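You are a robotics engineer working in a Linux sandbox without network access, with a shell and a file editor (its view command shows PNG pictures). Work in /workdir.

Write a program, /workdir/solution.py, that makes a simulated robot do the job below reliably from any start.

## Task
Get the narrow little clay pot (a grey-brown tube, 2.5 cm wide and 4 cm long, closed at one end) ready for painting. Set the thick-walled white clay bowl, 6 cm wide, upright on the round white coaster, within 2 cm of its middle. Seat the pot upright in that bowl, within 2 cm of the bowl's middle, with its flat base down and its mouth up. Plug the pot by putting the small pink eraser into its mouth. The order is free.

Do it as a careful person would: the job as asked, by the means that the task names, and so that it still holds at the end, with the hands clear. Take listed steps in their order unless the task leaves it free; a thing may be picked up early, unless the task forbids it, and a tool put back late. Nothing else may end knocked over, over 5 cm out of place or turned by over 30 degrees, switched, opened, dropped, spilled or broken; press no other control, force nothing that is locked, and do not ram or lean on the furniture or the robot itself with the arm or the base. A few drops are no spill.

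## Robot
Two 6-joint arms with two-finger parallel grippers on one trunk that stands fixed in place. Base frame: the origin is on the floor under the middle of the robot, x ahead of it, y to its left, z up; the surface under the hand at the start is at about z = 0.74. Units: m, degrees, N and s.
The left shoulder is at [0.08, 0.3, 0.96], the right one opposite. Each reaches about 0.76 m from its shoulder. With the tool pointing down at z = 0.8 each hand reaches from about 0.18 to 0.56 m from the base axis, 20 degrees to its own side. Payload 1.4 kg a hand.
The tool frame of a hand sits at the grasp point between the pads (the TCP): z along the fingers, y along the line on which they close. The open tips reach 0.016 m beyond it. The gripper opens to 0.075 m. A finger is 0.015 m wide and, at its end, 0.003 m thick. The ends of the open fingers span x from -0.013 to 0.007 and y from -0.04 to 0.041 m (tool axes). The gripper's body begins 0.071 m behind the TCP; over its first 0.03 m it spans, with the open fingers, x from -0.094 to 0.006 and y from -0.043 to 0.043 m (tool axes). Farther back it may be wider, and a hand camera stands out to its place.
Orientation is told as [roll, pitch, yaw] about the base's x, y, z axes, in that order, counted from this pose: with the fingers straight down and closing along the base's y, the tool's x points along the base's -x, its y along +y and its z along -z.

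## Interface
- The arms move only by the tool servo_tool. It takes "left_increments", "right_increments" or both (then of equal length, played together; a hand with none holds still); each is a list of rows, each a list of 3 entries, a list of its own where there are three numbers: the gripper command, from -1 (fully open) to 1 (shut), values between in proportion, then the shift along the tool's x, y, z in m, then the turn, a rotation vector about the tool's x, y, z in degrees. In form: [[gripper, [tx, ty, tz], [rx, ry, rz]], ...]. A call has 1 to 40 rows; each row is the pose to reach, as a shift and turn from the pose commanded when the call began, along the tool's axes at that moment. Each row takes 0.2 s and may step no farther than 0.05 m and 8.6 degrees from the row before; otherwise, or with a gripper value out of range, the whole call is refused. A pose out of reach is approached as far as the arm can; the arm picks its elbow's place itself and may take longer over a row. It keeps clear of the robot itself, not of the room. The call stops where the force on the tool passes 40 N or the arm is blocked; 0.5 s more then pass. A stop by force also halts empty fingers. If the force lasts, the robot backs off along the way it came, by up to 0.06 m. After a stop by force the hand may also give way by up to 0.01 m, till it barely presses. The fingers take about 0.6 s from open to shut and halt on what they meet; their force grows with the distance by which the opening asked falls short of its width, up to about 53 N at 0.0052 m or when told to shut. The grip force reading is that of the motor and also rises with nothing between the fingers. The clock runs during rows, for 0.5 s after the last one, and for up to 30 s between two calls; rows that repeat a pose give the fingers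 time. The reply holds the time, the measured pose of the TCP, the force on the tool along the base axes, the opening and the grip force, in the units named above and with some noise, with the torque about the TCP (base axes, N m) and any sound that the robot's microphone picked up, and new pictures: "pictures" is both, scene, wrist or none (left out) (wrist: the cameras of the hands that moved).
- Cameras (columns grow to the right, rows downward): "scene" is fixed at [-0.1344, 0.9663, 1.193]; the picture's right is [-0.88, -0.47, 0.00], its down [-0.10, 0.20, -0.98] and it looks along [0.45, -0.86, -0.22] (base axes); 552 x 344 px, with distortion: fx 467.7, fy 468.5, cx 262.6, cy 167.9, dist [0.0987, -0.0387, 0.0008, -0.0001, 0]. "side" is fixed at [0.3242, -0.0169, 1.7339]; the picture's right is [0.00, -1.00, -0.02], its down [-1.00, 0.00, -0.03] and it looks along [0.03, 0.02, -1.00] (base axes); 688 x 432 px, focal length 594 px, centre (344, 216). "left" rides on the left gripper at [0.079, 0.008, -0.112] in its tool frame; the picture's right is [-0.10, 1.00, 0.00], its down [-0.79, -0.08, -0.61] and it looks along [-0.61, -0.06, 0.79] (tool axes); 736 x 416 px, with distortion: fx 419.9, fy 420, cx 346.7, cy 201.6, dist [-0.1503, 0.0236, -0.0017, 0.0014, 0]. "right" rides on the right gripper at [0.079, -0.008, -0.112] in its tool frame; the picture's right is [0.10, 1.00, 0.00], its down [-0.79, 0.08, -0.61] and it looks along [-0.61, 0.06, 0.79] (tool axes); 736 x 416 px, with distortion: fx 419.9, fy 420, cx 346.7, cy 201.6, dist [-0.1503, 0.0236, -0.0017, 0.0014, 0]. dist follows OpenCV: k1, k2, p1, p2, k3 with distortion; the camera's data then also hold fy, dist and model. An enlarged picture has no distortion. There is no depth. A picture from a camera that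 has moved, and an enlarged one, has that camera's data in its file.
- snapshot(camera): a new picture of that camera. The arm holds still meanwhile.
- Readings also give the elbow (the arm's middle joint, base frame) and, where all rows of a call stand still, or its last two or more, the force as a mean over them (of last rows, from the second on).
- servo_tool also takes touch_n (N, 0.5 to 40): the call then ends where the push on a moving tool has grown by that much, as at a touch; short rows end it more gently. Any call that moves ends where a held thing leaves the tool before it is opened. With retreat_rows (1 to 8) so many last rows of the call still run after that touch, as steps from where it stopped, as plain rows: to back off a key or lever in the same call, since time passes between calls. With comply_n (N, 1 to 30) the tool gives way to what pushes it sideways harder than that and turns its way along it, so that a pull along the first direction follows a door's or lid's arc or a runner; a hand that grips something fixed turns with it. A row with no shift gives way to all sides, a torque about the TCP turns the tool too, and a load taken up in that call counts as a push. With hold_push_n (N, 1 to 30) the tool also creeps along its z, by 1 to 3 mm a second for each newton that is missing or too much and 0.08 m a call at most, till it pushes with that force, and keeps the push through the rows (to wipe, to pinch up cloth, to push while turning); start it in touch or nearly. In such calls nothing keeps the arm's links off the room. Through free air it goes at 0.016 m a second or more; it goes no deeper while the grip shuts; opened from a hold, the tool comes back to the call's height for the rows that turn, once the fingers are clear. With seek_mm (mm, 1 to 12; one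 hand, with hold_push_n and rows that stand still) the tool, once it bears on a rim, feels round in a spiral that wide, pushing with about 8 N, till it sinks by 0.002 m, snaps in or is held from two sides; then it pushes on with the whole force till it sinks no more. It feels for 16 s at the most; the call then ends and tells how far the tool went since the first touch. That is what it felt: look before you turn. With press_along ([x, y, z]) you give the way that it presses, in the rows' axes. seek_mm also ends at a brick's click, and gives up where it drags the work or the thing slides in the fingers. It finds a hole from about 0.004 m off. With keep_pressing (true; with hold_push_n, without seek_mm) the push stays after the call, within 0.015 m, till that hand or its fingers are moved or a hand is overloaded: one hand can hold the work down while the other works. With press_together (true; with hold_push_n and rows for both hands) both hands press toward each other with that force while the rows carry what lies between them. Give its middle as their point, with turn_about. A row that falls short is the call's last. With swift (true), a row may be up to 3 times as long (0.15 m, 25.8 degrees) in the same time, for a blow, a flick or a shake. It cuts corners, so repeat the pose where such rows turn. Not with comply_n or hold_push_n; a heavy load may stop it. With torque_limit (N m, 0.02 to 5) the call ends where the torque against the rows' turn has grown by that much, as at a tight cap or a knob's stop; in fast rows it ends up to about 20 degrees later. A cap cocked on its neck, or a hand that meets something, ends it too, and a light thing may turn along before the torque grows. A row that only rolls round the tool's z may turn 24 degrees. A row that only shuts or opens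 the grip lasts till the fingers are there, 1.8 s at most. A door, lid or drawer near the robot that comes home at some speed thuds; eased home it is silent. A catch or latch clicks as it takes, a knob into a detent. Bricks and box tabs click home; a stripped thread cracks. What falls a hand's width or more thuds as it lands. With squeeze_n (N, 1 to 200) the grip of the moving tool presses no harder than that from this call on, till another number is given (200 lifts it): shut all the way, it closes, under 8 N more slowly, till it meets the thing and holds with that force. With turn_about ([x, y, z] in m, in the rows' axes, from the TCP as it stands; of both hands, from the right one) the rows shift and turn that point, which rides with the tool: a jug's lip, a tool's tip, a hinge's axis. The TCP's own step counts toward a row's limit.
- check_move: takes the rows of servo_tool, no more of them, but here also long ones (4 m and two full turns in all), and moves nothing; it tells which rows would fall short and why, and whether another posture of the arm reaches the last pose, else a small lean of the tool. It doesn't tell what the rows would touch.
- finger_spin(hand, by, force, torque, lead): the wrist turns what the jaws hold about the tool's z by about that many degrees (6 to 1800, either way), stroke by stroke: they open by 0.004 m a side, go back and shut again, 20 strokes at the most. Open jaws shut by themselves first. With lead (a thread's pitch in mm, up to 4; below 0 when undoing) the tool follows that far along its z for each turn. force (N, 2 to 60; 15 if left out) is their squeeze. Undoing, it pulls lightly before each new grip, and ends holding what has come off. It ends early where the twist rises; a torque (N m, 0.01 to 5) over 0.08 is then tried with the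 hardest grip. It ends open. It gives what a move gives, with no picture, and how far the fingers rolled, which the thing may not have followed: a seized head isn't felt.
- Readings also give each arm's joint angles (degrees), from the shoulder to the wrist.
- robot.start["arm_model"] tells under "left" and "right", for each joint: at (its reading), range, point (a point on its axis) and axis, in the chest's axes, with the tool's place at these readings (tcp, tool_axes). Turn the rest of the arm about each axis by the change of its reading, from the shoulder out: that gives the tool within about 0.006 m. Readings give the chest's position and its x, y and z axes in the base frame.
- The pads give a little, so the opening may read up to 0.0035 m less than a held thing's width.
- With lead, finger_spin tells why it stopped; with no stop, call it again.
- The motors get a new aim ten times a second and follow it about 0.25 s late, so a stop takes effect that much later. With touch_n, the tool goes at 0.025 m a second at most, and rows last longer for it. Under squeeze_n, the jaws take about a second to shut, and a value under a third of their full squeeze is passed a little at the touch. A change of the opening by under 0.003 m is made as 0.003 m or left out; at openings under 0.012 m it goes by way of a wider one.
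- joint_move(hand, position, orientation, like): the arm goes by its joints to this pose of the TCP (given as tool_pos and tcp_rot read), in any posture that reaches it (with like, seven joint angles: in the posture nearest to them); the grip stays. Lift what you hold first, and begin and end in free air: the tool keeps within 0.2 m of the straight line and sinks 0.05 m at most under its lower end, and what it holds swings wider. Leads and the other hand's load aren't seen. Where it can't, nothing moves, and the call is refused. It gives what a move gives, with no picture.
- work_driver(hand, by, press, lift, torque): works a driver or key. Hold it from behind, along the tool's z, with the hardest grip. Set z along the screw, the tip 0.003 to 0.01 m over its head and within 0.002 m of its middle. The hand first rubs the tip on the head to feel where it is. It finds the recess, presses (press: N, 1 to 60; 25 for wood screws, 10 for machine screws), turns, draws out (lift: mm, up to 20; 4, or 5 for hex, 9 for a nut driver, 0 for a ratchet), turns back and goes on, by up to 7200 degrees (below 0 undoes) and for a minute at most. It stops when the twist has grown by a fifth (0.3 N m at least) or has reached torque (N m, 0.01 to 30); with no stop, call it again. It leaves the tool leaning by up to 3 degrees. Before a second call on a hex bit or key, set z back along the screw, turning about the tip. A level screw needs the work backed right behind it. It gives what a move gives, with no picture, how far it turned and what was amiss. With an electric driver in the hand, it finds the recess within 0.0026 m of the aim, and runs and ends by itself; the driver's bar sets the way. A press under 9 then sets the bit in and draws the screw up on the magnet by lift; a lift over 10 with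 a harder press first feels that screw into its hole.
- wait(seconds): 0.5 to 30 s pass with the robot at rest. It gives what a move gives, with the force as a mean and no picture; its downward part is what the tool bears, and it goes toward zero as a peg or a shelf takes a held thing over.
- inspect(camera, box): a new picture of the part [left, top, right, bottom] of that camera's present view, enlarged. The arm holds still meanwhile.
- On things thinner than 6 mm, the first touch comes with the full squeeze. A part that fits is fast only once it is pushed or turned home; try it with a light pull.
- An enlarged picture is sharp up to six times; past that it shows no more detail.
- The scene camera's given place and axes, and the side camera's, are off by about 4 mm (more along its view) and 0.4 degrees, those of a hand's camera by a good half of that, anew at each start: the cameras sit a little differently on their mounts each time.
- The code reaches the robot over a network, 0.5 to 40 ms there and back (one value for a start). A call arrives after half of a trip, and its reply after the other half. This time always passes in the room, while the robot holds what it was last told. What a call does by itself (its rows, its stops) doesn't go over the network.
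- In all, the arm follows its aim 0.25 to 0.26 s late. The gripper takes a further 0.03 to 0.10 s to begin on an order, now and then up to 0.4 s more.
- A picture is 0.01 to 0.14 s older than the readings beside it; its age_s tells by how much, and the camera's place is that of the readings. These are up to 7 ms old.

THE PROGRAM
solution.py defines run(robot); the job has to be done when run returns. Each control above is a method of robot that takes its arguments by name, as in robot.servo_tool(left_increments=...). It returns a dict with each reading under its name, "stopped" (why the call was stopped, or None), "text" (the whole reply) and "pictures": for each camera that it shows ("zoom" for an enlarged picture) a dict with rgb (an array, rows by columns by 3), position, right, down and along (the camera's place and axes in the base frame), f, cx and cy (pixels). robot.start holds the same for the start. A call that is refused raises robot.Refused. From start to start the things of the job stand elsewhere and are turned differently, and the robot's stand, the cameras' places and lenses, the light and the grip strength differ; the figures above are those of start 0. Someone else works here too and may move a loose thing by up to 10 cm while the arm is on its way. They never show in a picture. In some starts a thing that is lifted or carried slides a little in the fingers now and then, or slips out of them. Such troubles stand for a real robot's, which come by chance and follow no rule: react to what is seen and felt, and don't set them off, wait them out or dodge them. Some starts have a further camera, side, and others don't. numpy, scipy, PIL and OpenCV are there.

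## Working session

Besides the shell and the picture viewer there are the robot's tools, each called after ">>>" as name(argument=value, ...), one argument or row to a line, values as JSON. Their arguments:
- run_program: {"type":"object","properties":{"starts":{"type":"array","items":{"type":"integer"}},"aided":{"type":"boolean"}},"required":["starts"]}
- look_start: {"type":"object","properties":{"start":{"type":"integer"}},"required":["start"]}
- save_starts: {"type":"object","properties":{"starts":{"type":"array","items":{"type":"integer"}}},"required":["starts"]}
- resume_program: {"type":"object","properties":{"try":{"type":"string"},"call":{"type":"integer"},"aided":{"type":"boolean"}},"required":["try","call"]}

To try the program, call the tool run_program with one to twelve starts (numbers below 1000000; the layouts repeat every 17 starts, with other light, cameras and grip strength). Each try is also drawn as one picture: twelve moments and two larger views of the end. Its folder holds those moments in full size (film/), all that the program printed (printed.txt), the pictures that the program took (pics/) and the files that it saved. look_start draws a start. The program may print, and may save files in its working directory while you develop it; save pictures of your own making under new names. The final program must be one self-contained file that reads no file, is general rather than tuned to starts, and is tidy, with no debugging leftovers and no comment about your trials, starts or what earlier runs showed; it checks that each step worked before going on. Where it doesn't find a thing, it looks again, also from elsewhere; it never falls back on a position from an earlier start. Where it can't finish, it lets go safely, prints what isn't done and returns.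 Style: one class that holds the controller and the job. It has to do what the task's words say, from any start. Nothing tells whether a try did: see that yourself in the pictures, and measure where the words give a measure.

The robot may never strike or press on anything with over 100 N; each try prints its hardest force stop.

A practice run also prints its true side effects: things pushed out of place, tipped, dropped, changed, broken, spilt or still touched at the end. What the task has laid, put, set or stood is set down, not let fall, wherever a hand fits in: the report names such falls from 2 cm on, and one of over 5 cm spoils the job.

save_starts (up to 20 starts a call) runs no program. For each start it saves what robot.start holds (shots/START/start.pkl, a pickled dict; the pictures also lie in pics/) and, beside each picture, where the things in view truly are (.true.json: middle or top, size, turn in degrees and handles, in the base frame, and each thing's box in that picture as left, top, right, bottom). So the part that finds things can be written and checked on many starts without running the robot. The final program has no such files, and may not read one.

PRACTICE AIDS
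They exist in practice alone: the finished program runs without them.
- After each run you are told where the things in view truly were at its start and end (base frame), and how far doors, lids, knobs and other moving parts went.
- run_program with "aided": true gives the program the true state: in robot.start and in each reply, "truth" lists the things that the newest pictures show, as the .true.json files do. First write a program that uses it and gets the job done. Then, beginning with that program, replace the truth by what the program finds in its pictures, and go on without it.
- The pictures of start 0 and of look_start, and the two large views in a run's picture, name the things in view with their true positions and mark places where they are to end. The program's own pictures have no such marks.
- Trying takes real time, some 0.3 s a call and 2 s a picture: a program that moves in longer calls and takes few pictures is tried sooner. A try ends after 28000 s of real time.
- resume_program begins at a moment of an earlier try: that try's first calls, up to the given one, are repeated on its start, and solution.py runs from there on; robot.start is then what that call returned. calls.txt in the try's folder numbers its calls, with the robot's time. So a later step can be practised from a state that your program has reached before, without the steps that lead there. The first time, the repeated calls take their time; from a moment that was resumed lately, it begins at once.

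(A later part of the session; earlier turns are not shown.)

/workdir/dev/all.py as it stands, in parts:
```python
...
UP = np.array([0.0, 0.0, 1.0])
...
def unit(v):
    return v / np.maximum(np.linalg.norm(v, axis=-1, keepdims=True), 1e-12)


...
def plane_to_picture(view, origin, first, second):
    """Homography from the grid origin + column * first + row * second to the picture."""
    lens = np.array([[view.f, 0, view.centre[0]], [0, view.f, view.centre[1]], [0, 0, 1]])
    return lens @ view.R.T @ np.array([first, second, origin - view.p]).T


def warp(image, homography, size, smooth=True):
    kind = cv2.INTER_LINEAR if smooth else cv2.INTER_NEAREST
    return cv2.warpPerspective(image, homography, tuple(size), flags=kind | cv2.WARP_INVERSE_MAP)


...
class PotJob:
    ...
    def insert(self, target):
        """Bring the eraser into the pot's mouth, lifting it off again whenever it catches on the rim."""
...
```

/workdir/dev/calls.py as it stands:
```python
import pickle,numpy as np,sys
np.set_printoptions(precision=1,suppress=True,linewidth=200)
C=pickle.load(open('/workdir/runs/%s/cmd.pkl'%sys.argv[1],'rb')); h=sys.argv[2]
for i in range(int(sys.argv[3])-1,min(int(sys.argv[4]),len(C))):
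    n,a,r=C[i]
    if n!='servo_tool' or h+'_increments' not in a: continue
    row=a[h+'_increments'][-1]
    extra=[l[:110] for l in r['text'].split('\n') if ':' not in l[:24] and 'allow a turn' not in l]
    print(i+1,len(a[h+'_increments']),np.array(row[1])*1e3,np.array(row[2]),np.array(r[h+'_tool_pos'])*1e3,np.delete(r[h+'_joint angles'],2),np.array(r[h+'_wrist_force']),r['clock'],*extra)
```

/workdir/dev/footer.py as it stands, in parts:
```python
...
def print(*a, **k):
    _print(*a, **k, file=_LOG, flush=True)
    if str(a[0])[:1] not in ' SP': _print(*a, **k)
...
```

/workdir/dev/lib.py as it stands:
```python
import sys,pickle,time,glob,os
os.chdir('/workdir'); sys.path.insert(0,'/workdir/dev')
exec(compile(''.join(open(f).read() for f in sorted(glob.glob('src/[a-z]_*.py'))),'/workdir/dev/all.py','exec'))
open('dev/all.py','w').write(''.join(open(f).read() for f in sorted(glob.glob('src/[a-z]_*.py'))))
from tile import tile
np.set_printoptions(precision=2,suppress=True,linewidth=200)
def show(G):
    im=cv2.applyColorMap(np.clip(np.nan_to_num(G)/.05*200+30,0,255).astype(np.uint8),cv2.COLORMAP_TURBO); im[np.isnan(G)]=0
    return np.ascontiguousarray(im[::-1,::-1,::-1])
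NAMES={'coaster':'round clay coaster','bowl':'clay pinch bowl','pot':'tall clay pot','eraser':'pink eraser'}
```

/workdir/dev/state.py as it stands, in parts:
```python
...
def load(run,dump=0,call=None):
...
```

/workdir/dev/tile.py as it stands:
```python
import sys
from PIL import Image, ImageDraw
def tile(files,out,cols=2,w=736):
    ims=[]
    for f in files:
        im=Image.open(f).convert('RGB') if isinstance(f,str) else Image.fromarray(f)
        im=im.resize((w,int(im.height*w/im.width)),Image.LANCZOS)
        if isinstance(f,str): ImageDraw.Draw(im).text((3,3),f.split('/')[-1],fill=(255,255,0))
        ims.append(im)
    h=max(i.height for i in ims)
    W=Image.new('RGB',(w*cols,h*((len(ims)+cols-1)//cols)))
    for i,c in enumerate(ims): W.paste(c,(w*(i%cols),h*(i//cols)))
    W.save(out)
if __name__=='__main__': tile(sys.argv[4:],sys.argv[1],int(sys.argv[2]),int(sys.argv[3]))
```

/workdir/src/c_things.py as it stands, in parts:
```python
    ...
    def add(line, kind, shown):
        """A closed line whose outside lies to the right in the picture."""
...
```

```bash
cd /workdir && grep -v "^  glide" runs/022_start4/log.txt | sed 's/  */ /g; s/\[ /[/g' | sed -n '/PLAN eraser r/,/sink/p' | cut -c1-200 | head -30;  echo; grep -v "^  glide" runs/022_start13/log.txt | sed 's/  */ /g; s/\[ /[/g' | sed -n '/PLAN eraser l/,/PLAN bowl/p' | cut -c1-170 | grep -v "settle\|fingers"
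```

```text
PLAN eraser right lean 30 z [0.47, -0.17, -0.86] -> seat v 0.87 t 105
 fingers r 32.0 -> 31.6 force 0.2 
 look r [0.1 -2. -1.8] 0.5 
 fit#10 eraser share 0.92 n 72 moved [-0.2 0.2 0.2] turned 0.2 tilt 0.2 base [520.5 -3.5 0.2]
 settle r by [-0.4 1.5 -27.8] miss [2.5 0.3 2.9] 0.4 calls 1
 look r [-0.6 1.1 -0.7] 0.1 
 fit#11 eraser share 0.93 n 72 moved [-0.1 -0. 0.2] turned 0.2 tilt 0.2 base [520.4 -3.5 0.2]
 settle r by [-2. -1.4 -20.2] miss [-0.7 -0.1 -1. ] 0.4 calls 2
 look r [0.2 -0. -0.1] 0.0 
 fit#12 eraser share 0.95 n 72 moved [0.1 -0. 0.1] turned 0.1 tilt 0.1 base [520.5 -3.5 0.1]
 fingers r 0.0 -> 14.9 force 16.8 
 PICKED
 look r [-0.2 0.2 -0.1] 0.1 {'eraser': ([0.52, 0.004, 0.773], 0)}
 fit#13 eraser share 0.95 n 40 moved [1.1 -0.1 0.9] turned 0.6 tilt 0.4 base [521.4 -5.1 19.7]
 dest pot [529.5 -156.3 771.9] score 0.61 z [0.46, 0.16, -0.88] free 7.1
 outlook (array([507.9, 55.1, 929.9]), array([0.1, -0.6, -0.8]))
 look r [0.5 0.6 -0.1] 0.3 l [-0.1 -0.4 0.1] 0.1 {'eraser': ([0.53, -0.148, 0.819], 1)}
 fit#14 eraser share 0.82 n 71 moved [-1.3 -0.9 1.9] turned 3.0 tilt 2.7 base [529.1 -157.5 66.8]
 fit#16 pot share 0.75 n 288 moved [0.1 -0.2 0.6] turned 0.1 tilt 0.1 base [529.5 -156.6 0.6]
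 settle r by [1.3 1.3 -22. ] miss [-0.2 -0.2 0.6] 0.5 calls 3
 look r [0.3 -0.3 0.4] 0.1 l [0. -0.1 0. ] 0.0 {'eraser': ([0.532, -0.147, 0.799], 3)}
 fit#18 eraser share 0.88 n 68 moved [0.2 -0.2 0.4] turned 1.3 tilt 1.5 base [530.2 -157.1 46.1]
 fit#20 pot share 0.78 n 259 moved [-0. 0. 0.6] turned 0.1 tilt 0.1 base [529.5 -156.6 0.6]
 settle r by [-0.7 0.6 -1.5] miss [-0.2 0.1 0.5] 0.6 calls 3
 look r [0.1 -0.3 0. ] 0.0 l [0. -0.1 0. ] 0.0 {'eraser': ([0.531, -0.147, 0.798], 3)}
 fit#22 eraser share 0.88 n 67 moved [-0.3 -0.2 -0. ] turned 0.2 tilt 1.4 base [529. -156.8 45. ]
 fit#24 pot share 0.77 n 254 moved [-0. -0. 0.6] turned 0.1 tilt 0.1 base [529.5 -156.6 0.6]
 sink 4.9 [-0.9 -1.2 10.4] [0.6 0.9 7.9] [1.2 0.2 6.8] [1. 0.5 4.9]
PLAN eraser right lean 10 z [0.17, -0.12, -0.98] -> seat v 1.10 t 324
 fingers r 32.0 -> 32.9 force 0.1 

PLAN eraser left lean 25 z [0.37, 0.21, -0.91] -> seat v 0.85 t 112
 look l [-1. 1.1 -1.1] 0.2 
 fit#12 eraser share 0.96 n 71 moved [-0.4 -0.2 0. ] turned 0.2 tilt 0.2 base [535.7 134.6 0. ]
 look l [0.1 0. 0.4] 0.1 
 fit#13 eraser share 0.97 n 71 moved [-0.1 -0. -0. ] turned 0.1 tilt 0.1 base [535.7 134.6 -0. ]
 look l [-0. -0.1 -0.2] 0.0 
 fit#14 eraser share 0.96 n 71 moved [0.1 0. -0.1] turned 0.1 tilt 0.1 base [535.8 134.6 -0.1]
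 PICKED
 look l [-0.2 -0.3 -0. ] 0.1 {'eraser': ([0.537, 0.139, 0.773], 0)}
 fit#15 eraser share 0.72 n 52 moved [1.6 -2.1 -0.5] turned 3.3 tilt 3.3 base [537.8 133.8 19.4]
 dest None [547. 213. 740.] score 1.14 z [0.36, -0.07, -0.93] free 9.0
 outlook (array([453.5, -1.9, 901.1]), array([0.2, 0.5, -0.8]))
 look l [0.6 -1.1 -0.1] 0.2 r [1.3 -2.5 -0. ] 0.6 {'eraser': ([0.545, 0.218, 0.776], 3)}
 fit#16 eraser share 0.85 n 77 moved [0.1 1.1 0.9] turned 0.3 tilt 0.4 base [546.4 212.7 23.5]
 look l [-0. -0.2 0.1] 0.1 r [0. 0. 0.2] 0.0 {'eraser': ([0.546, 0.218, 0.758], 3)}
 fit#18 eraser share 0.87 n 76 moved [0.1 0.4 0.1] turned 0.2 tilt 0.6 base [546.9 212.8 5.1]
 sink 1.1 [0.2 -0.3 0.9] [0.5 -0.2 1.1]
 look l [0. 0.5 -0.3] 0.1 r [0. 0.1 0.1] 0.0 {'eraser': ([0.545, 0.218, 0.753], 0)}
 fit#20 eraser share 0.96 n 143 moved [-0.4 0.5 -0.3] turned 0.4 tilt 0.4 base [546.6 213.4 -0.3]
 PUT
PLAN eraser left lean 25 z [0.41, -0.08, -0.91] -> seat v 0.88 t 172
 look l [-0.2 0.7 -0.6] 0.1 
 fit#22 eraser share 0.96 n 71 moved [-0.2 0.1 0.1] turned 0.1 tilt 0.1 base [546.3 213.6 0.1]
 look l [-0.1 0. 0.1] 0.1 
 fit#23 eraser share 0.97 n 71 moved [0. -0.1 0. ] turned 0.1 tilt 0.1 base [546.4 213.5 0. ]
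 look l [-0.1 -0.5 -0.2] 0.1 
 fit#24 eraser share 0.97 n 71 moved [0.1 -0.1 -0. ] turned 0.0 tilt 0.0 base [546.5 213.4 -0. ]
 PICKED
 look l [0.1 0.2 -0. ] 0.0 {'eraser': ([0.547, 0.217, 0.774], 1)}
 fit#25 eraser share 0.92 n 39 moved [0.6 -0.5 -0. ] turned 2.7 tilt 3.1 base [548.6 211.9 20.9]
 dest pot [576.1 76.6 771.3] score 0.32 z [0.35, -0.14, -0.93] free 9.7
 outlook (array([490. , -117.7, 929.3]), array([0.2, 0.5, -0.8]))
 look l [0.4 0.4 -0.1] 0.2 r [-0.2 -0. 1. ] 0.2 {'eraser': ([0.577, 0.082, 0.816], 2)}
 fit#26 eraser share 0.87 n 77 moved [0.2 -0.2 0.2] turned 0.1 tilt 0.7 base [576.7 76.4 63.3]
 fit#28 pot share 0.72 n 306 moved [-0.1 -0.1 0.1] turned 0.5 tilt 0.5 base [576.1 76.2 0.1]
 look l [-0.3 -0.5 -0.3] 0.1 r [-0. -0. 0.1] 0.0 {'eraser': ([0.575, 0.082, 0.797], 2)}
 fit#30 eraser share 0.87 n 80 moved [-0.2 -0.3 -0.4] turned 0.8 tilt 0.5 base [575. 76.5 43.5]
 fit#32 pot share 0.76 n 248 moved [-0. -0.1 0.1] turned 0.4 tilt 0.4 base [576.1 76.2 0.1]
 look l [-0. -0.2 -0.1] 0.0 r [0. -0. 0.] 0.0 {'eraser': ([0.575, 0.082, 0.796], 2)}
 fit#34 eraser share 0.87 n 81 moved [-0.3 -0.2 -0.3] turned 1.4 tilt 1.4 base [575.1 76.4 42.8]
 fit#36 pot share 0.77 n 248 moved [0. 0.1 0.1] turned 0.4 tilt 0.4 base [576.1 76.3 0.1]
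 sink 0.8 [-0.3 -0.6 9.2] [-1.1 0.5 3.5] [-1.1 0.2 1.1] [1.7 -1.9 0.8]
 look l [0.2 0.3 0.1] 0.0 r [0. -0. 0.] 0.0 {'pot': ([0.575, 0.082, 0.761], 0), 'eraser': ([0.575, 0.082, 0.776], 1)}
 fit#38 pot share 0.77 n 221 moved [-0.2 0.1 -0. ] turned 0.5 tilt 0.5 base [576. 76.3 -0. ]
 plug top 44.9
 PUT
PLAN bowl left lean 25 z [0.2, -0.36, -0.91] -> seat v 1.13 t 240
```

```bash
cd /workdir && grep -h "dest pot" runs/02[02]*/log.txt runs/019*/log.txt | sed 's/.*score/score/' | tr '\n' ';' | sed 's/z \[[^]]*\]//g'; echo;  grep -v "^  glide" runs/022_start12/log.txt | sed 's/  */ /g; s/\[ /[/g' | sed -n '/PLAN eraser l/,/PLAN eraser l/p' | cut -c1-330 | head -40
```

```text
score 1.02  free 10.4;score 0.87  free 9.6;score 0.86  free 9.6;score 0.92  free 10.4;score 0.88  free 9.4;score 1.11  free 10.9;score 0.81  free 9.6;score 0.97  free 10.1;score 1.10  free 10.9;score 0.32  free 9.7;score 1.08  free 11.2;score 0.64  free 7.7;score 0.30  free 10.1;score 1.09  free 11.1;score 0.61  free 7.1;score 1.04  free 12.2;score 1.05  free 10.7;score 1.12  free 12.2;score 0.79  free 11.4;score 0.87  free 9.9;score 1.12  free 13.4;
PLAN eraser left lean 40 z [0.32, 0.56, -0.77] -> seat v 0.73 t 283
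 fingers l 32.0 -> 31.9 force 0.0 
 look l [0.8 1.5 0.4] 0.2 
 fit#20 eraser share 0.92 n 62 moved [-0.1 -0.3 0.1] turned 0.1 tilt 0.1 base [583. 172.8 0.1]
 settle l by [-0.2 -2.9 -27.6] miss [1. 1.8 0.5] 0.1 calls 1
 look l [0.1 0.2 0.2] 0.1 
 fit#21 eraser share 0.94 n 74 moved [0. 0.2 0. ] turned 0.1 tilt 0.1 base [583. 173.1 0. ]
 settle l by [-1. -1.8 -18.8] miss [-1. 1.1 -1.1] 0.3 calls 3
 look l [1.9 -1.6 -0.8] 0.6 
 fit#22 eraser share 0.92 n 73 moved [0.2 0.3 -0.1] turned 0.0 tilt 0.0 base [583.3 173.4 -0.1]
 fingers l 0.0 -> 14.9 force 16.0 
 PICKED
 look l [-0.1 -0.1 -0.1] 0.0 {'bowl': ([0.457, 0.232, 0.751], 0), 'coaster': ([0.44, 0.061, 0.744], 1), 'pot': ([0.558, 0.226, 0.761], 0), 'eraser': ([0.578, 0.171, 0.767], 2)}
 fit#23 eraser share 0.87 n 46 moved [1.7 2.1 -2.1] turned 3.4 tilt 3.7 base [582.3 178.5 13.7]
 dest pot [550.9 238.4 771.2] score 0.97 z [0.6, -0.1, -0.8] free 10.1
 outlook (array([461.7, 21.6, 941.3]), array([0.2, 0.5, -0.8]))
 look l [-0.2 -1. 0.1] 0.1 r [0.3 0.3 0.9] 0.0 {'eraser': ([0.544, 0.232, 0.816], 3)}
 fit#24 eraser share 0.89 n 90 moved [-3.3 0.8 -0.2] turned 1.9 tilt 1.9 base [546. 237.3 63.2]
 fit#26 pot share 0.21 n 277 moved [0.7 -4.2 -0.4] turned 0.7 tilt 0.7 base [551.9 234.3 -0.4]
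Trouble: the pot was not where it had been
 look l [-0. 0.4 -0.1] 0.0 {'eraser': ([0.545, 0.232, 0.846], 3)}
 fit#28 eraser share 0.88 n 49 moved [0.9 0.1 -0.1] turned 1.2 tilt 0.9 base [547.2 237.2 93.3]
 dest None [443. 139. 740.] score 1.09 z [0.57, -0.22, -0.79] free 10.4
 outlook (array([366.5, -59.2, 889. ]), array([0.2, 0.5, -0.8]))
 look l [0.6 1.4 0.4] 0.3 r [-0.4 -0.2 0.7] 0.1 {'eraser': ([0.439, 0.138, 0.775], 2)}
 fit#29 eraser share 0.83 n 88 moved [-1.8 0.9 0.8] turned 0.5 tilt 0.5 base [440.6 141.9 22.6]
 settle l by [2.4 -2.9 -18.5] miss [1. 1.1 -0.7] 0.1 calls 1
 look l [0.2 0.3 0. ] 0.0 r [-0.1 -0.1 0.1] 0.0 {'eraser': ([0.442, 0.137, 0.756], 3)}
 fit#31 eraser share 0.82 n 87 moved [0.1 -0.2 -0.1] turned 1.4 tilt 2.0 base [444. 140.3 3.3]
 sink -0.1 [0.5 0.6 -0.1]
 fingers l 32.0 -> 31.9 force 0.0 
 look l [-0.2 0.1 -0.2] 0.0 r [0.1 -0.1 -0. ] 0.0 {'coaster': ([0.44, 0.062, 0.744], 1), 'eraser': ([0.439, 0.136, 0.752], 0)}
 fit#33 eraser share 0.87 n 130 moved [-2. 0.8 -0.9] turned 0.6 tilt 0.6 base [440.9 139.7 -0.9]
 PUT
 find bowl True | 0.61-0.09 n674 [457 236 749] t1 | 0.34-0.21 n744 [701 339 750] t1 | 0.26-0.22 n691 [476 -343 756] t0
 find coaster True | 0.64-0.04 n942 [443 65 743] t0 | 0.29-0.24 n895 [660 304 743] t0 | 0.21-0.16 n894 [586 175 743] t0
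 find pot True | 0.68-0.14 n913 [560 231 760] t1 | 0.51-0.29 n972 [560 230 759] t178 | 0.36-0.22 n453 [464 239 751] t90
 plug top None
 find eraser True | 0.81-0.10 n384 [441 139 750] t0 | 0.41-0.22 n333 [700 359 747] t90 | 0.40-0.22 n321 [698 355 746] t90
SURVEY {'bowl': array([458. , 237. , 749.8]), 'coaster': array([443.1, 65.7, 743.4]), 'pot': array([560.1, 231.4, 760.3]), 'eraser': array([441.4, 139.7, 750.8])} seats {'left': array([1. , 0.8, 0.4]), 'right': array([-0.9, -0.5, -0.6])}
```

```bash
cd /workdir && grep -v "^  glide" runs/022_start12/log.txt | sed 's/  */ /g; s/\[ /[/g' | sed -n '/PLAN bowl/,$p' | cut -c1-190 | grep -v "find\|outlook\|fingers" | awk '/PLAN plugged/{n++} n!=1&&n!=2' | head -90
```

```text
PLAN bowl left lean 5 z [0.08, -0.06, -1.0] -> seat v 1.18 t 545
 look l [-0.2 -0.1 0.1] 0.2 
 fit#59 bowl share 0.65 n 126 moved [-0.1 -0.4 0.1] turned 0.2 tilt 0.2 base [457.9 236.6 0.1]
 settle l by [0.9 -1.9 -27.6] miss [-2. 0.9 -1.6] 0.6 calls 1
 look l [0.2 0.3 0.4] 0.1 
 fit#60 bowl share 0.66 n 123 moved [-0.6 -0.2 0.1] turned 0.2 tilt 0.2 base [457.3 236.4 0.1]
 settle l by [1.3 -1.4 -16.8] miss [-0.3 0.2 0.3] 0.3 calls 1
 look l [-0. 0.1 0.1] 0.1 {'eraser': ([0.558, 0.226, 0.776], 1)}
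 fit#61 bowl share 0.67 n 121 moved [-0.1 0. 0.1] turned 0.2 tilt 0.2 base [457.1 236.4 0.1]
 plug top 43.5
SURVEY {'bowl': array([454.5, 236.4, 749.8]), 'coaster': array([443.2, 65.6, 743.4]), 'plugged pot': array([560.2, 230.6, 764. ])} seats {'left': array([1.1, 0.7, 0.4]), 'right': array([-0.9
PLAN bowl left lean -0 z [0.01, -0.0, -1.0] -> seat v 1.16 t 602
 look l [-0.5 0.2 0.5] 0.1 {'bowl': ([0.454, 0.232, 0.751], 0)}
 fit#62 bowl share 0.62 n 129 moved [-0.3 -0.5 0.1] turned 0.2 tilt 0.2 base [454.2 236. 0.1]
 settle l by [1.7 -2.7 -26.2] miss [-0.1 1.9 -0.4] 0.2 calls 1
 look l [-0.2 0.1 0. ] 0.1 
 fit#63 bowl share 0.57 n 127 moved [-0.3 -0.1 0.1] turned 0.3 tilt 0.3 base [453.9 235.9 0.1]
 settle l by [-0.1 -2.2 -17.6] miss [0.2 -0.1 -0.5] 0.2 calls 1
 look l [-0. -0.1 -0.1] 0.0 
 fit#64 bowl share 0.65 n 123 moved [-0.1 -0.7 0. ] turned 0.3 tilt 0.3 base [453.8 235.2 0. ]
 PICKED
 look l [0.1 0.1 0.6] 0.1 {'bowl': ([0.454, 0.232, 0.768], 0)}
 fit#65 bowl share 0.63 n 114 moved [0.1 0. -0. ] turned 1.1 tilt 1.3 base [453.9 235.1 17.7]
 dest coaster [443.2 65.6 746.4] score 1.13 z [-0.01, 0.01, -1.0] free 6.9
 look l [0.8 -0. -0.1] 0.1 r [-0.1 0.2 0.1] 0.0 {'bowl': ([0.44, 0.063, 0.779], 1)}
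 fit#66 bowl share 0.68 n 192 moved [-1.5 0.9 0.6] turned 0.6 tilt 0.5 base [443.6 66.3 27.8]
 fit#68 coaster share 0.72 n 188 moved [0. -0.3 0. ] turned 0.2 tilt 0.2 base [443.2 65.3 0. ]
 settle l by [-0.4 -1. -16.3] miss [0.7 0.6 -0.3] 0.1 calls 1
 look l [-0.2 0.1 -0.2] 0.1 r [-0. 0. 0.] 0.0 {'bowl': ([0.44, 0.063, 0.762], 1)}
 fit#70 bowl share 0.64 n 189 moved [-1. 0.8 0.3] turned 0.5 tilt 1.0 base [442.7 66.7 11.4]
 fit#72 coaster share 0.66 n 170 moved [-0.1 -0.2 -0. ] turned 0.2 tilt 0.2 base [443.2 65.1 -0. ]
 sink -0.0 [0.2 1. -0. ]
 look l [-0.1 -0.5 -0.2] 0.1 r [0. 0.1 0. ] 0.0 {'bowl': ([0.441, 0.062, 0.757], 0), 'coaster': ([0.441, 0.062, 0.744], 1)}
 fit#74 bowl share 0.69 n 237 moved [0.4 1.3 -0.1] turned 3.4 tilt 3.4 base [443.6 65.9 6.4]
 fit#76 coaster share 0.63 n 208 moved [0.3 0.2 0. ] turned 0.2 tilt 0.2 base [443.4 65.3 0. ]
 PUT
PLAN plugged pot left lean 15 z [0.06, -0.07, -1.0] -> seat v 1.19 t 820
 look l [0.2 -0.1 0.1] 0.1 
 fit#142 plugged pot share 0.70 n 120 moved [0.1 -0.2 -0. ] turned 0.5 tilt 9.3 base [441.1 65.2 16.8]
 settle l by [0.2 -0.5 -27.5] miss [0.6 1.1 -0.1] 0.4 calls 1
 look l [-1.3 0.5 -1.6] 0.2 
 fit#143 plugged pot share 0.64 n 118 moved [0.2 -0.2 -0.2] turned 0.6 tilt 8.9 base [441.6 65. 16.7]
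 settle l by [0.8 -1.8 -16.4] miss [0.5 0.1 0.5] 0.3 calls 1
 look l [0.1 0. 0.1] 0.0 
 fit#144 plugged pot share 0.61 n 119 moved [-0.2 0.1 -0.1] turned 0.4 tilt 8.5 base [441.5 64.9 16.6]
 PICKED
 look l [-0.1 -0.2 -0.2] 0.0 {'pot': ([0.44, 0.059, 0.796], 10), 'eraser': ([0.441, 0.057, 0.811], 10)}
 fit#145 plugged pot share 0.69 n 97 moved [-0.9 0. 0.7] turned 1.0 tilt 7.8 base [441.2 64.9 36. ]
 dest bowl [442.7 63.1 757.9] score 1.15 z [0.21, -0.11, -0.97] free 22.8
 look l [-0.1 -0.1 -0. ] 0.0 r [0.3 0.5 0.4] 0.2 {'pot': ([0.439, 0.058, 0.81], 3), 'eraser': ([0.439, 0.058, 0.824], 3)}
 fit#146 plugged pot share 0.78 n 163 moved [0.3 -0.7 0.8] turned 1.1 tilt 1.3 base [441.4 61.9 49.5]
 fit#148 bowl share 0.64 n 214 moved [-0.6 0.5 0.1] turned 0.1 tilt 0.1 base [442.7 65.8 6.6]
 settle l by [-0.1 2.1 -19.3] miss [0.1 -0.5 0.8] 0.6 calls 3
 look l [0.1 -0.1 0.1] 0.1 r [-0. 0.2 0. ] 0.1 {'pot': ([0.439, 0.06, 0.792], 2), 'eraser': ([0.44, 0.06, 0.806], 2)}
 fit#150 plugged pot share 0.74 n 158 moved [0.2 0.3 0.3] turned 0.2 tilt 0.4 base [442.3 63.5 31.5]
 fit#152 bowl share 0.66 n 183 moved [-0.2 0.2 -0.1] turned 0.1 tilt 0.1 base [442.5 66. 6.4]
 sink 0.0 [0.4 -0.5 12.7] [-0.7 -0.4 9.9] [0.2 -0.2 7.5] [0.2 -0.6 4.3] [-0.3 -0.2 1.4] [-0.1 -0.6 0. ]
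 look l [0.1 -0.1 0.1] 0.0 r [-0.1 0. -0.1] 0.0 {'pot': ([0.44, 0.06, 0.777], 9), 'eraser': ([0.442, 0.059, 0.791], 9)}
 fit#154 plugged pot share 0.69 n 220 moved [1.6 -0.9 -1.4] turned 7.6 tilt 7.6 base [441.4 65.3 15.9]
 fit#156 plugged pot share 0.69 n 221 moved [1.6 3.6 -0.9] turned 6.8 tilt 8.4 base [441.3 65.7 16.1]
 fit#158 plugged pot share 0.69 n 219 moved [-2.3 1.4 -1. ] turned 4.0 tilt 8.3 base [441.2 65.5 15.9]
 fit#160 plugged pot share 0.53 n 221 moved [-1.4 -0.4 1.8] turned 2.9 tilt 8.9 base [441. 64.6 18.8]
 fit#162 plugged pot share 0.46 n 223 moved [2.4 -1.3 0.6] turned 8.5 tilt 10.2 base [441.2 64.2 17.7]
 fit#164 plugged pot share 0.39 n 226 moved [2.7 -0.6 1.4] turned 5.8 tilt 5.2 base [442.4 64.3 18.2]
 fit#166 plugged pot share 0.37 n 223 moved [2.9 1.4 2.3] turned 6.0 tilt 7.5 base [442.3 65.7 19.2]
 fit#168 bowl share 0.70 n 178 moved [0.2 -0.7 0.6] turned 0.1 tilt 0.1 base [442.7 65.3 7.1]
 fit#170 coaster share 0.59 n 140 moved [-0.1 0. -0.1] turned 0.0 tilt 0.0 base [443.5 65. -0.1]
 plug top 45.2
 SEAT used [-0.5 -2.1 0. ] base [-1.5 0.3 8.8] lean [5.6 -6.1] true tilt 9 bowl yaw -5.0
Done.
time 1481 cpu 452
```

```bash
cd /workdir && ls runs/022_start12 runs/022_start12/pics | head -40; python - <<'E'
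import pickle
C=pickle.load(open('/workdir/runs/022_start12/cmd.pkl','rb'))
print([(i+1,c[0],c[2].get('clock')) for i,c in enumerate(C) if 283<(c[2].get('clock') or 0)<325])
E
```

```text
runs/022_start12:
calls.txt
cmd.pkl
film
film.png
fits.pkl
fits0.jpg
fits1.jpg
fits2.jpg
fits3.jpg
log.txt
pics
printed.txt
relief0.png
relief1.png
relief2.png
solution.py
state0.pkl
state1.pkl
state2.pkl

runs/022_start12/pics:
000_left.json
000_left.png
000_right.json
000_right.png
000_scene.json
000_scene.png
000_side.json
000_side.png
007_left.json
007_left.png
008_right.json
008_right.png
010_left.json
010_left.png
011_right.json
011_right.png
014_left.json
014_left.png
[(164, 'wait', 283.3), (168, 'servo_tool', 293.6), (169, 'servo_tool', 294.4), (170, 'servo_tool', 295.7), (171, 'servo_tool', 299.3), (172, 'wait', 300.3), (174, 'servo_tool', 303.3), (175, 'wait', 304.3), (177, 'servo_tool', 307.0), (178, 'servo_tool', 307.9), (179, 'servo_tool', 308.7), (180, 'wait', 309.7), (182, 'servo_tool', 311.9), (183, 'servo_tool', 314.2), (184, 'servo_tool', 315.6), (185, 'wait', 316.6), (187, 'servo_tool', 319.6), (188, 'servo_tool', 323.1)]
```

```bash
cd /workdir && ls runs/022_start12/pics | grep -E "^1(7|8)" | grep png; python - <<'E'
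import cv2,numpy as np
a=[cv2.imread('/workdir/runs/022_start12/pics/%s_left.png'%k) for k in (181,186)]
r=cv2.imread('/workdir/runs/022_start12/relief0.png')[60:240,40:286]
cv2.imwrite('/tmp/r.png',np.hstack([np.vstack(a),cv2.resize(np.vstack([r,r*0]),(568,832),interpolation=cv2.INTER_NEAREST)]))
E
python dev/calls.py 022_start12 left 174 185 | cut -c1-200
```

```text
171_left.png
172_right.png
173_zoom.png
177_left.png
178_right.png
179_zoom.png
186_left.png
187_right.png
188_zoom.png
174 4 [19.9 -1.3 19. ] [ 0.4  0.4 -0. ] [578.8 161.1 785.4] [ 22.8  66.1  49.9  56.  129.8  79.5] [-11.    6.3   1.8] 303.3
177 3 [14.7  4.2 15.4] [-0.5 -0.2  0.5] [579.3 159.9 768. ] [ 22.9  67.7  50.7  53.5 129.8  79.6] [-3.   1.3  0.9] 307.0
178 2 [-4.7 -2.4 -7. ] [ 0.2  0.2 -0.5] [574.9 159.5 765.1] [ 23.1  67.7  51.4  53.9 129.8  80.5] [-4.   2.9  0. ] 307.9
179 1 [-0.5 -1.   3. ] [ 0.5 -0.1  0.3] [576.9 160.3 765.6] [ 23.   67.7  51.2  53.5 129.8  80.1] [-10.4   5.5   1.4] 308.7
182 1 [ 0.5 -0.8 -0.1] [ 0.1  0.1 -0.4] [577.6 158.1 764.7] [ 23.1  67.7  51.4  52.9 129.8  80. ] [-10.5   7.1   0.5] 311.9
183 3 [0. 0. 0.] [0 0 0] [576.3 160.6 766.3] [ 23.2  67.7  51.3  53.7 130.5  80.1] [-4.   3.   0.3] 314.2
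184 4 [-20.3  -1.1 -21.9] [ 0.  -0.8 -0.1] [575.6 161.8 782.2] [ 23.1  66.6  49.6  56.8 130.7  80. ] [ 0.8  0.3 -2.1] 315.6[ WARN:0@0.008] global loadsave.cpp:275 findDecoder imread_('/workdir/runs/022_start12/pics/181_left.png'): can't open/read file: check file path/integrity
Traceback (most recent call last):
  File "<stdin>", line 4, in <module>
ValueError: all the input arrays must have same number of dimensions, but the array at index 0 has 2 dimension(s) and the array at index 1 has 3 dimension(s)
```

View /tmp/r.png

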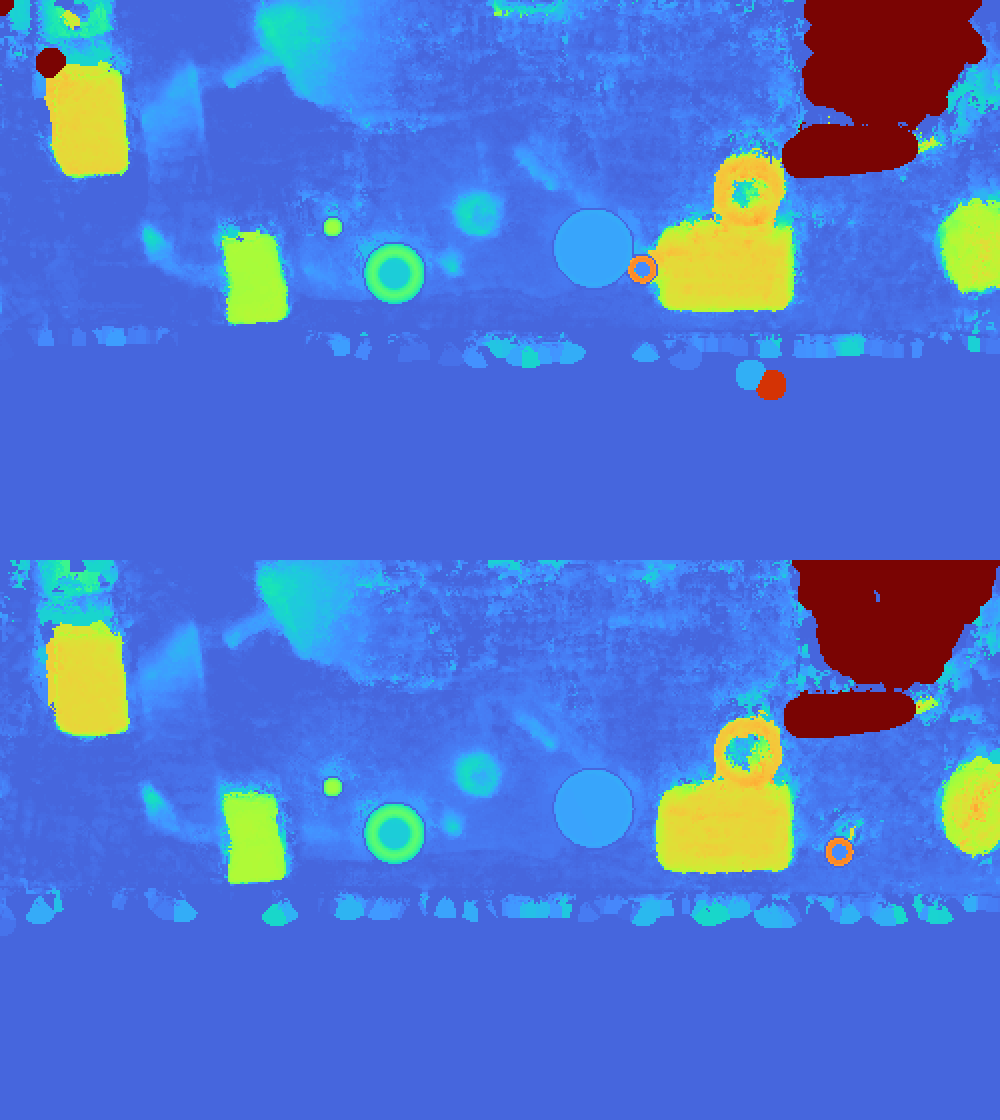

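```bash
cd /workdir && sed -n 170,205p runs/022_start12/calls.txt | cut -c1-100; ls runs/022_start12/pics | grep -E "^(19|2[0-2])" | grep png | tr '\n' ' '
```

```text
170 295.7 s servo_tool
171 299.3 s servo_tool
172 300.3 s wait
173 300.3 s snapshot
174 303.3 s servo_tool
175 304.3 s wait
176 304.3 s snapshot
177 307.0 s servo_tool
178 307.9 s servo_tool
179 308.7 s servo_tool
180 309.7 s wait
181 309.7 s snapshot
182 311.9 s servo_tool
183 314.2 s servo_tool
184 315.6 s servo_tool
185 316.6 s wait
186 316.6 s snapshot
187 319.6 s servo_tool
188 323.1 s servo_tool
189 326.8 s servo_tool
190 327.8 s wait
191 327.8 s snapshot
192 327.8 s snapshot
193 327.9 s inspect
194 333.1 s servo_tool
195 336.8 s servo_tool
196 337.8 s wait
197 337.8 s snapshot
198 342.3 s servo_tool
199 343.6 s servo_tool
200 347.5 s servo_tool
201 348.5 s wait
202 348.5 s snapshot
203 348.6 s snapshot
204 348.6 s inspect
205 353.8 s servo_tool
195_left.png 198_left.png 204_left.png 209_left.png 215_left.png 216_right.png 217_zoom.png 221_left.png 227_left.png 228_right.png 229_zoom.png 
```

```bash
cd /workdir && python - <<'E'
import cv2,numpy as np
a=[cv2.imread('/workdir/runs/022_start12/pics/%s_left.png'%k) for k in (204,209)]
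r=cv2.imread('/workdir/runs/022_start12/relief0.png')[70:246,60:202]
cv2.imwrite('/tmp/r2.png',np.hstack([np.vstack(a),cv2.resize(r,(672,832),interpolation=cv2.INTER_NEAREST)]))
E
```

```text
(no output)
```

View /tmp/r2.png

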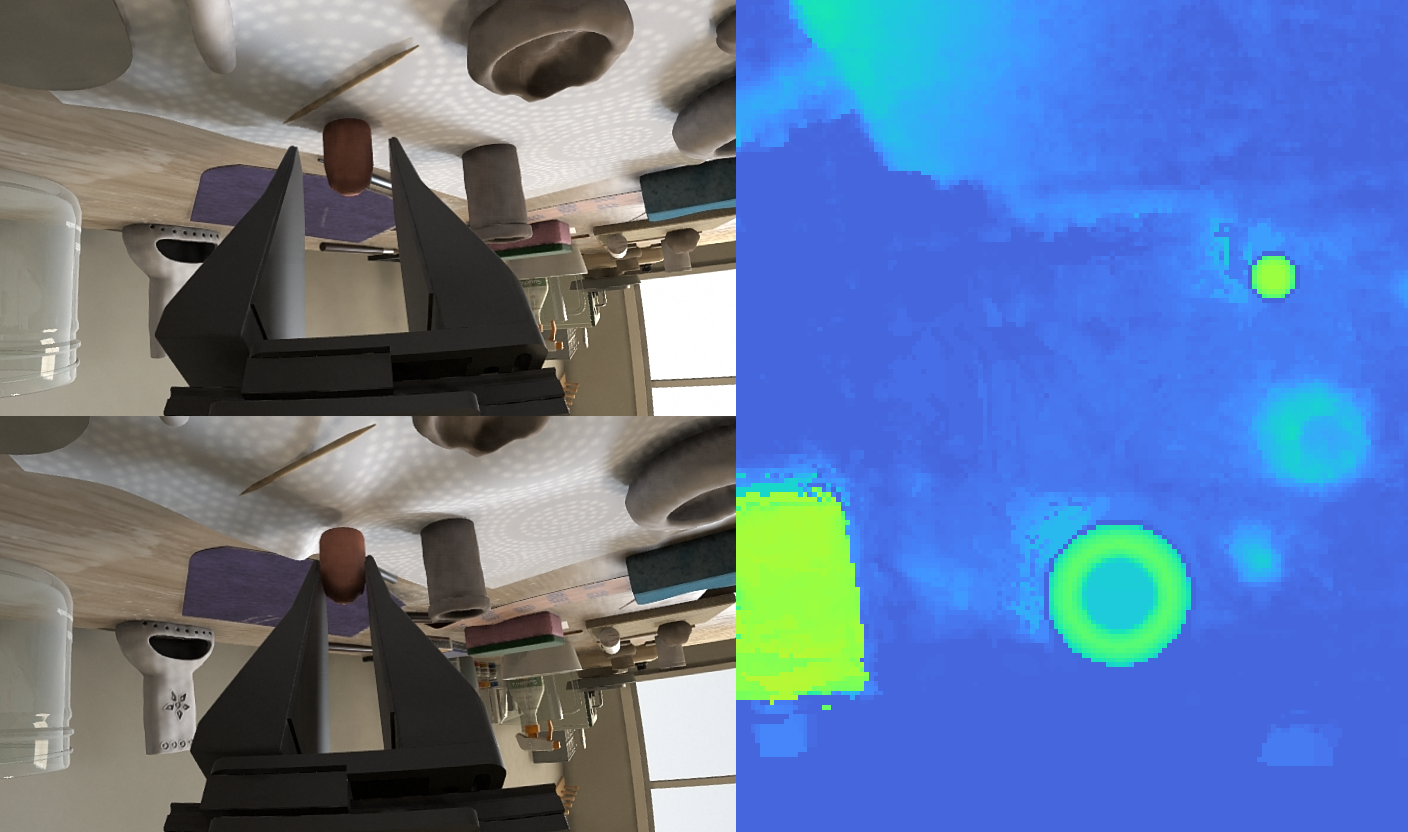

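```bash
cd /workdir && grep -v "^  glide" runs/022_start3/log.txt | sed 's/  */ /g; s/\[ /[/g' > /tmp/l.txt; grep -n "PLAN\|Trouble\|SURVEY" /tmp/l.txt | cut -c1-170; awk '/Trouble/{c++} {a[NR]=$0} /Trouble/{for(i=NR-(c==2?3:11);i<=NR;i++)print substr(a[i],1,210); print "--"}' /tmp/l.txt
```

```text
5:SURVEY {'bowl': array([482.4, 135.7, 750. ]), 'coaster': array([497.7, -77.1, 744. ]), 'pot': (array([537. , -121.8, 752.5]), array([0.6, 0.8, 0. ])), 'eraser': array([
6:PLAN pot right lean 105 z [0.16, 0.23, -0.96] -> (array([487. , 1. , 752.4]), array([0.5, 0.9, 0. ])) v 0.06 t 25
21:Trouble: the pot slipped from the fingers
22:Trouble: a move fell short: stopped in row 1 (right hand): the held thing left the tool; the commanded pose is now the measured one
29:SURVEY {'bowl': array([482.3, 135.8, 750. ]), 'coaster': array([497.8, -77.1, 743.8]), 'pot': array([532.8, -128.1, 760. ]), 'eraser': array([603.1, 83.9, 752.2])} sea
30:PLAN pot right lean 15 z [-0.01, -0.26, -0.96] -> (array([487., 3., 760.]), array([0., 0., 1.])) v 0.14 t 113
57:PLAN eraser left lean 35 z [0.58, -0.0, -0.81] -> seat v 0.81 t 212
90:PLAN bowl left lean 30 z [0.38, 0.33, -0.86] -> seat v 1.10 t 284
123:PLAN plugged pot right lean 20 z [0.26, 0.21, -0.94] -> seat v 1.19 t 354
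159:Trouble: the plugged pot did not stay in place
164:SURVEY {'bowl': array([499.7, -81.4, 756.4]), 'coaster': array([498.5, -77.8, 743.7]), 'plugged pot': (array([513.2, -81.7, 776. ]), array([0.9, 0.1, 0.5]))} seats {'
165:PLAN plugged pot right lean 75 z [0.22, 0.03, -0.98] -> (array([487. , 15. , 752.4]), array([-0.9, 0.5, 0. ])) v 0.51 t 454
192:PLAN plugged pot right lean 55 z [0.48, -0.28, -0.83] -> (array([487., 15., 764.]), array([0., 0., 1.])) v 0.78 t 545
226:PLAN plugged pot right lean 20 z [0.27, 0.22, -0.94] -> seat v 1.19 t 629
266:PLAN plugged pot right lean 20 z [0.16, 0.09, -0.98] -> seat v 1.19 t 696
 settle r by [-5.9 6.4 -25.8] miss [1.4 -2. 1.8] 0.2 calls 2
 look r [0.1 -0.1 -0.2] 0.0 
 fit#1 pot share 0.75 n 102 moved [-0.1 0. 0.4] turned 1.0 tilt 89.0 base [524.8 -138.1 12.5]
 settle r by [-1.6 2. -19.6] miss [1. -0.3 1.4] 0.5 calls 2
 look r [0.1 0.1 -0.1] 0.0 
 fit#2 pot share 0.72 n 95 moved [0.2 0.1 0.4] turned 0.9 tilt 89.1 base [525. -138.1 12.5]
 fingers r 0.0 -> 24.4 force 16.0 
 PICKED
 look r [-0.2 0.2 -0.4] 0.0 {'pot': ([0.549, -0.114, 0.768], 87)}
 fit#3 pot share 0.83 n 125 moved [-1.3 -0. -0.2] turned 1.3 tilt 88.2 base [526. -138.1 29.3]
 dest None [477. -16.3 752.4] score 1.03 z [0.27, 0.13, -0.96] free 23.2
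Trouble: the pot slipped from the fingers
--
 fit#3 pot share 0.83 n 125 moved [-1.3 -0. -0.2] turned 1.3 tilt 88.2 base [526. -138.1 29.3]
 dest None [477. -16.3 752.4] score 1.03 z [0.27, 0.13, -0.96] free 23.2
Trouble: the pot slipped from the fingers
Trouble: a move fell short: stopped in row 1 (right hand): the held thing left the tool; the commanded pose is now the measured one
--
 fit#63 bowl share 0.65 n 179 moved [-0.1 0.2 0.3] turned 0.1 tilt 0.1 base [499.3 -80.4 6.8]
 sink -0.0 [0.7 0.4 11.4] [-1.5 -1.3 7.5] [-1.4 -0.2 3.9] [-1.5 -0.1 0.7] [-1.8 0. -0. ]
 fingers r 40.6 -> 40.0 force 0.1 
 look l [-0.3 0.2 0. ] 0.0 r [0.2 -0.3 -0. ] 0.1 {'pot': ([0.519, -0.076, 0.775], 61), 'eraser': ([0.53, -0.074, 0.781], 61)}
 fit#65 plugged pot share 0.36 n 220 moved [0.8 -0.3 -0.5] turned 2.3 tilt 2.3 base [499.6 -81.6 17.1]
 fit#67 plugged pot share 0.38 n 231 moved [1. -0.9 0.8] turned 1.4 tilt 10.8 base [499.7 -81.5 18.3]
 fit#69 plugged pot share 0.40 n 204 moved [-1. -2.2 -1.4] turned 2.1 tilt 13.1 base [497.6 -82.1 16.3]
 fit#71 plugged pot share 0.32 n 213 moved [-1.7 -1.9 -1. ] turned 0.3 tilt 11.3 base [497.4 -82.4 16.6]
 fit#73 plugged pot share 0.36 n 230 moved [-1.1 -3.3 1.8] turned 0.2 tilt 11.2 base [498.2 -83.8 19.4]
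 fit#75 plugged pot share 0.36 n 227 moved [2.2 -2.1 0.6] turned 3.0 tilt 12.8 base [502.5 -81.9 18.3]
 fit#77 plugged pot share 0.35 n 231 moved [0.4 -1. 1.7] turned 1.7 tilt 11.8 base [500.2 -81.8 19.3]
Trouble: the plugged pot did not stay in place
--
```

```bash
cd /workdir && cat > dev/byaw.py <<'E'
import sys; sys.path.insert(0,'/workdir/dev')
from lib import *
def bowl_views():
    out=[]
    for run in sorted(glob.glob('runs/019*')+glob.glob('runs/02[02-9]*')):
        if not os.path.exists(run+'/fits.pkl'): continue
        F=pickle.load(open(run+'/fits.pkl','rb'))
        for n,name,pose,views,spread,rel,f,truth in F:
            if name=='bowl' and f.share>.5 and 'bowl' in truth:
                V=[Record(**{**vars(v),'rgb':cv2.imdecode(v.rgb,1),'valid':cv2.imdecode(v.valid,0)}) for v in views]
                out.append(Record(run=run[5:],n=n,views=V,pose=f.pose,truth=truth,relief=cv2.imdecode(rel,0)/1000))
    return out
if __name__=='__main__':
    B=bowl_views(); print(len(B)); print(B[0].truth['bowl'])
    ims=[];seen=set()
    for b in B:
        if b.run in seen: continue
        seen.add(b.run); v=b.views[0]; yaw=np.radians(b.truth['bowl']['yaw']); s=0.00032
        ex,ey=np.array([np.cos(yaw),np.sin(yaw),0]),np.array([-np.sin(yaw),np.cos(yaw),0])
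        H=plane_to_picture(v,b.pose.p+.018*UP-110*s*ex+110*s*ey,s*ex,-s*ey)
        im=warp(v.rgb,H,(220,220)); im=np.uint8(np.clip(im*(230/np.percentile(im,98)),0,255))
        d=unit(v.p-b.pose.p); cv2.line(im,(110,110),(int(110+30*d@ex),int(110-30*d@ey)),(255,0,0),1)
        ims.append(im)
    ims+=[ims[0]*0]*(-len(ims)%6)
    cv2.imwrite('/tmp/b.png',np.vstack([np.hstack(ims[i:i+6]) for i in range(0,len(ims),6)])[...,::-1])
E
python dev/byaw.py
```

```text
255
{'name': 'clay pinch bowl', 'centre': [0.482, 0.235, 0.751], 'size': [0.059, 0.058, 0.02], 'yaw': 16.0, 'tilt': 0, 'foot_top_z': [0.741, 0.761]}
```

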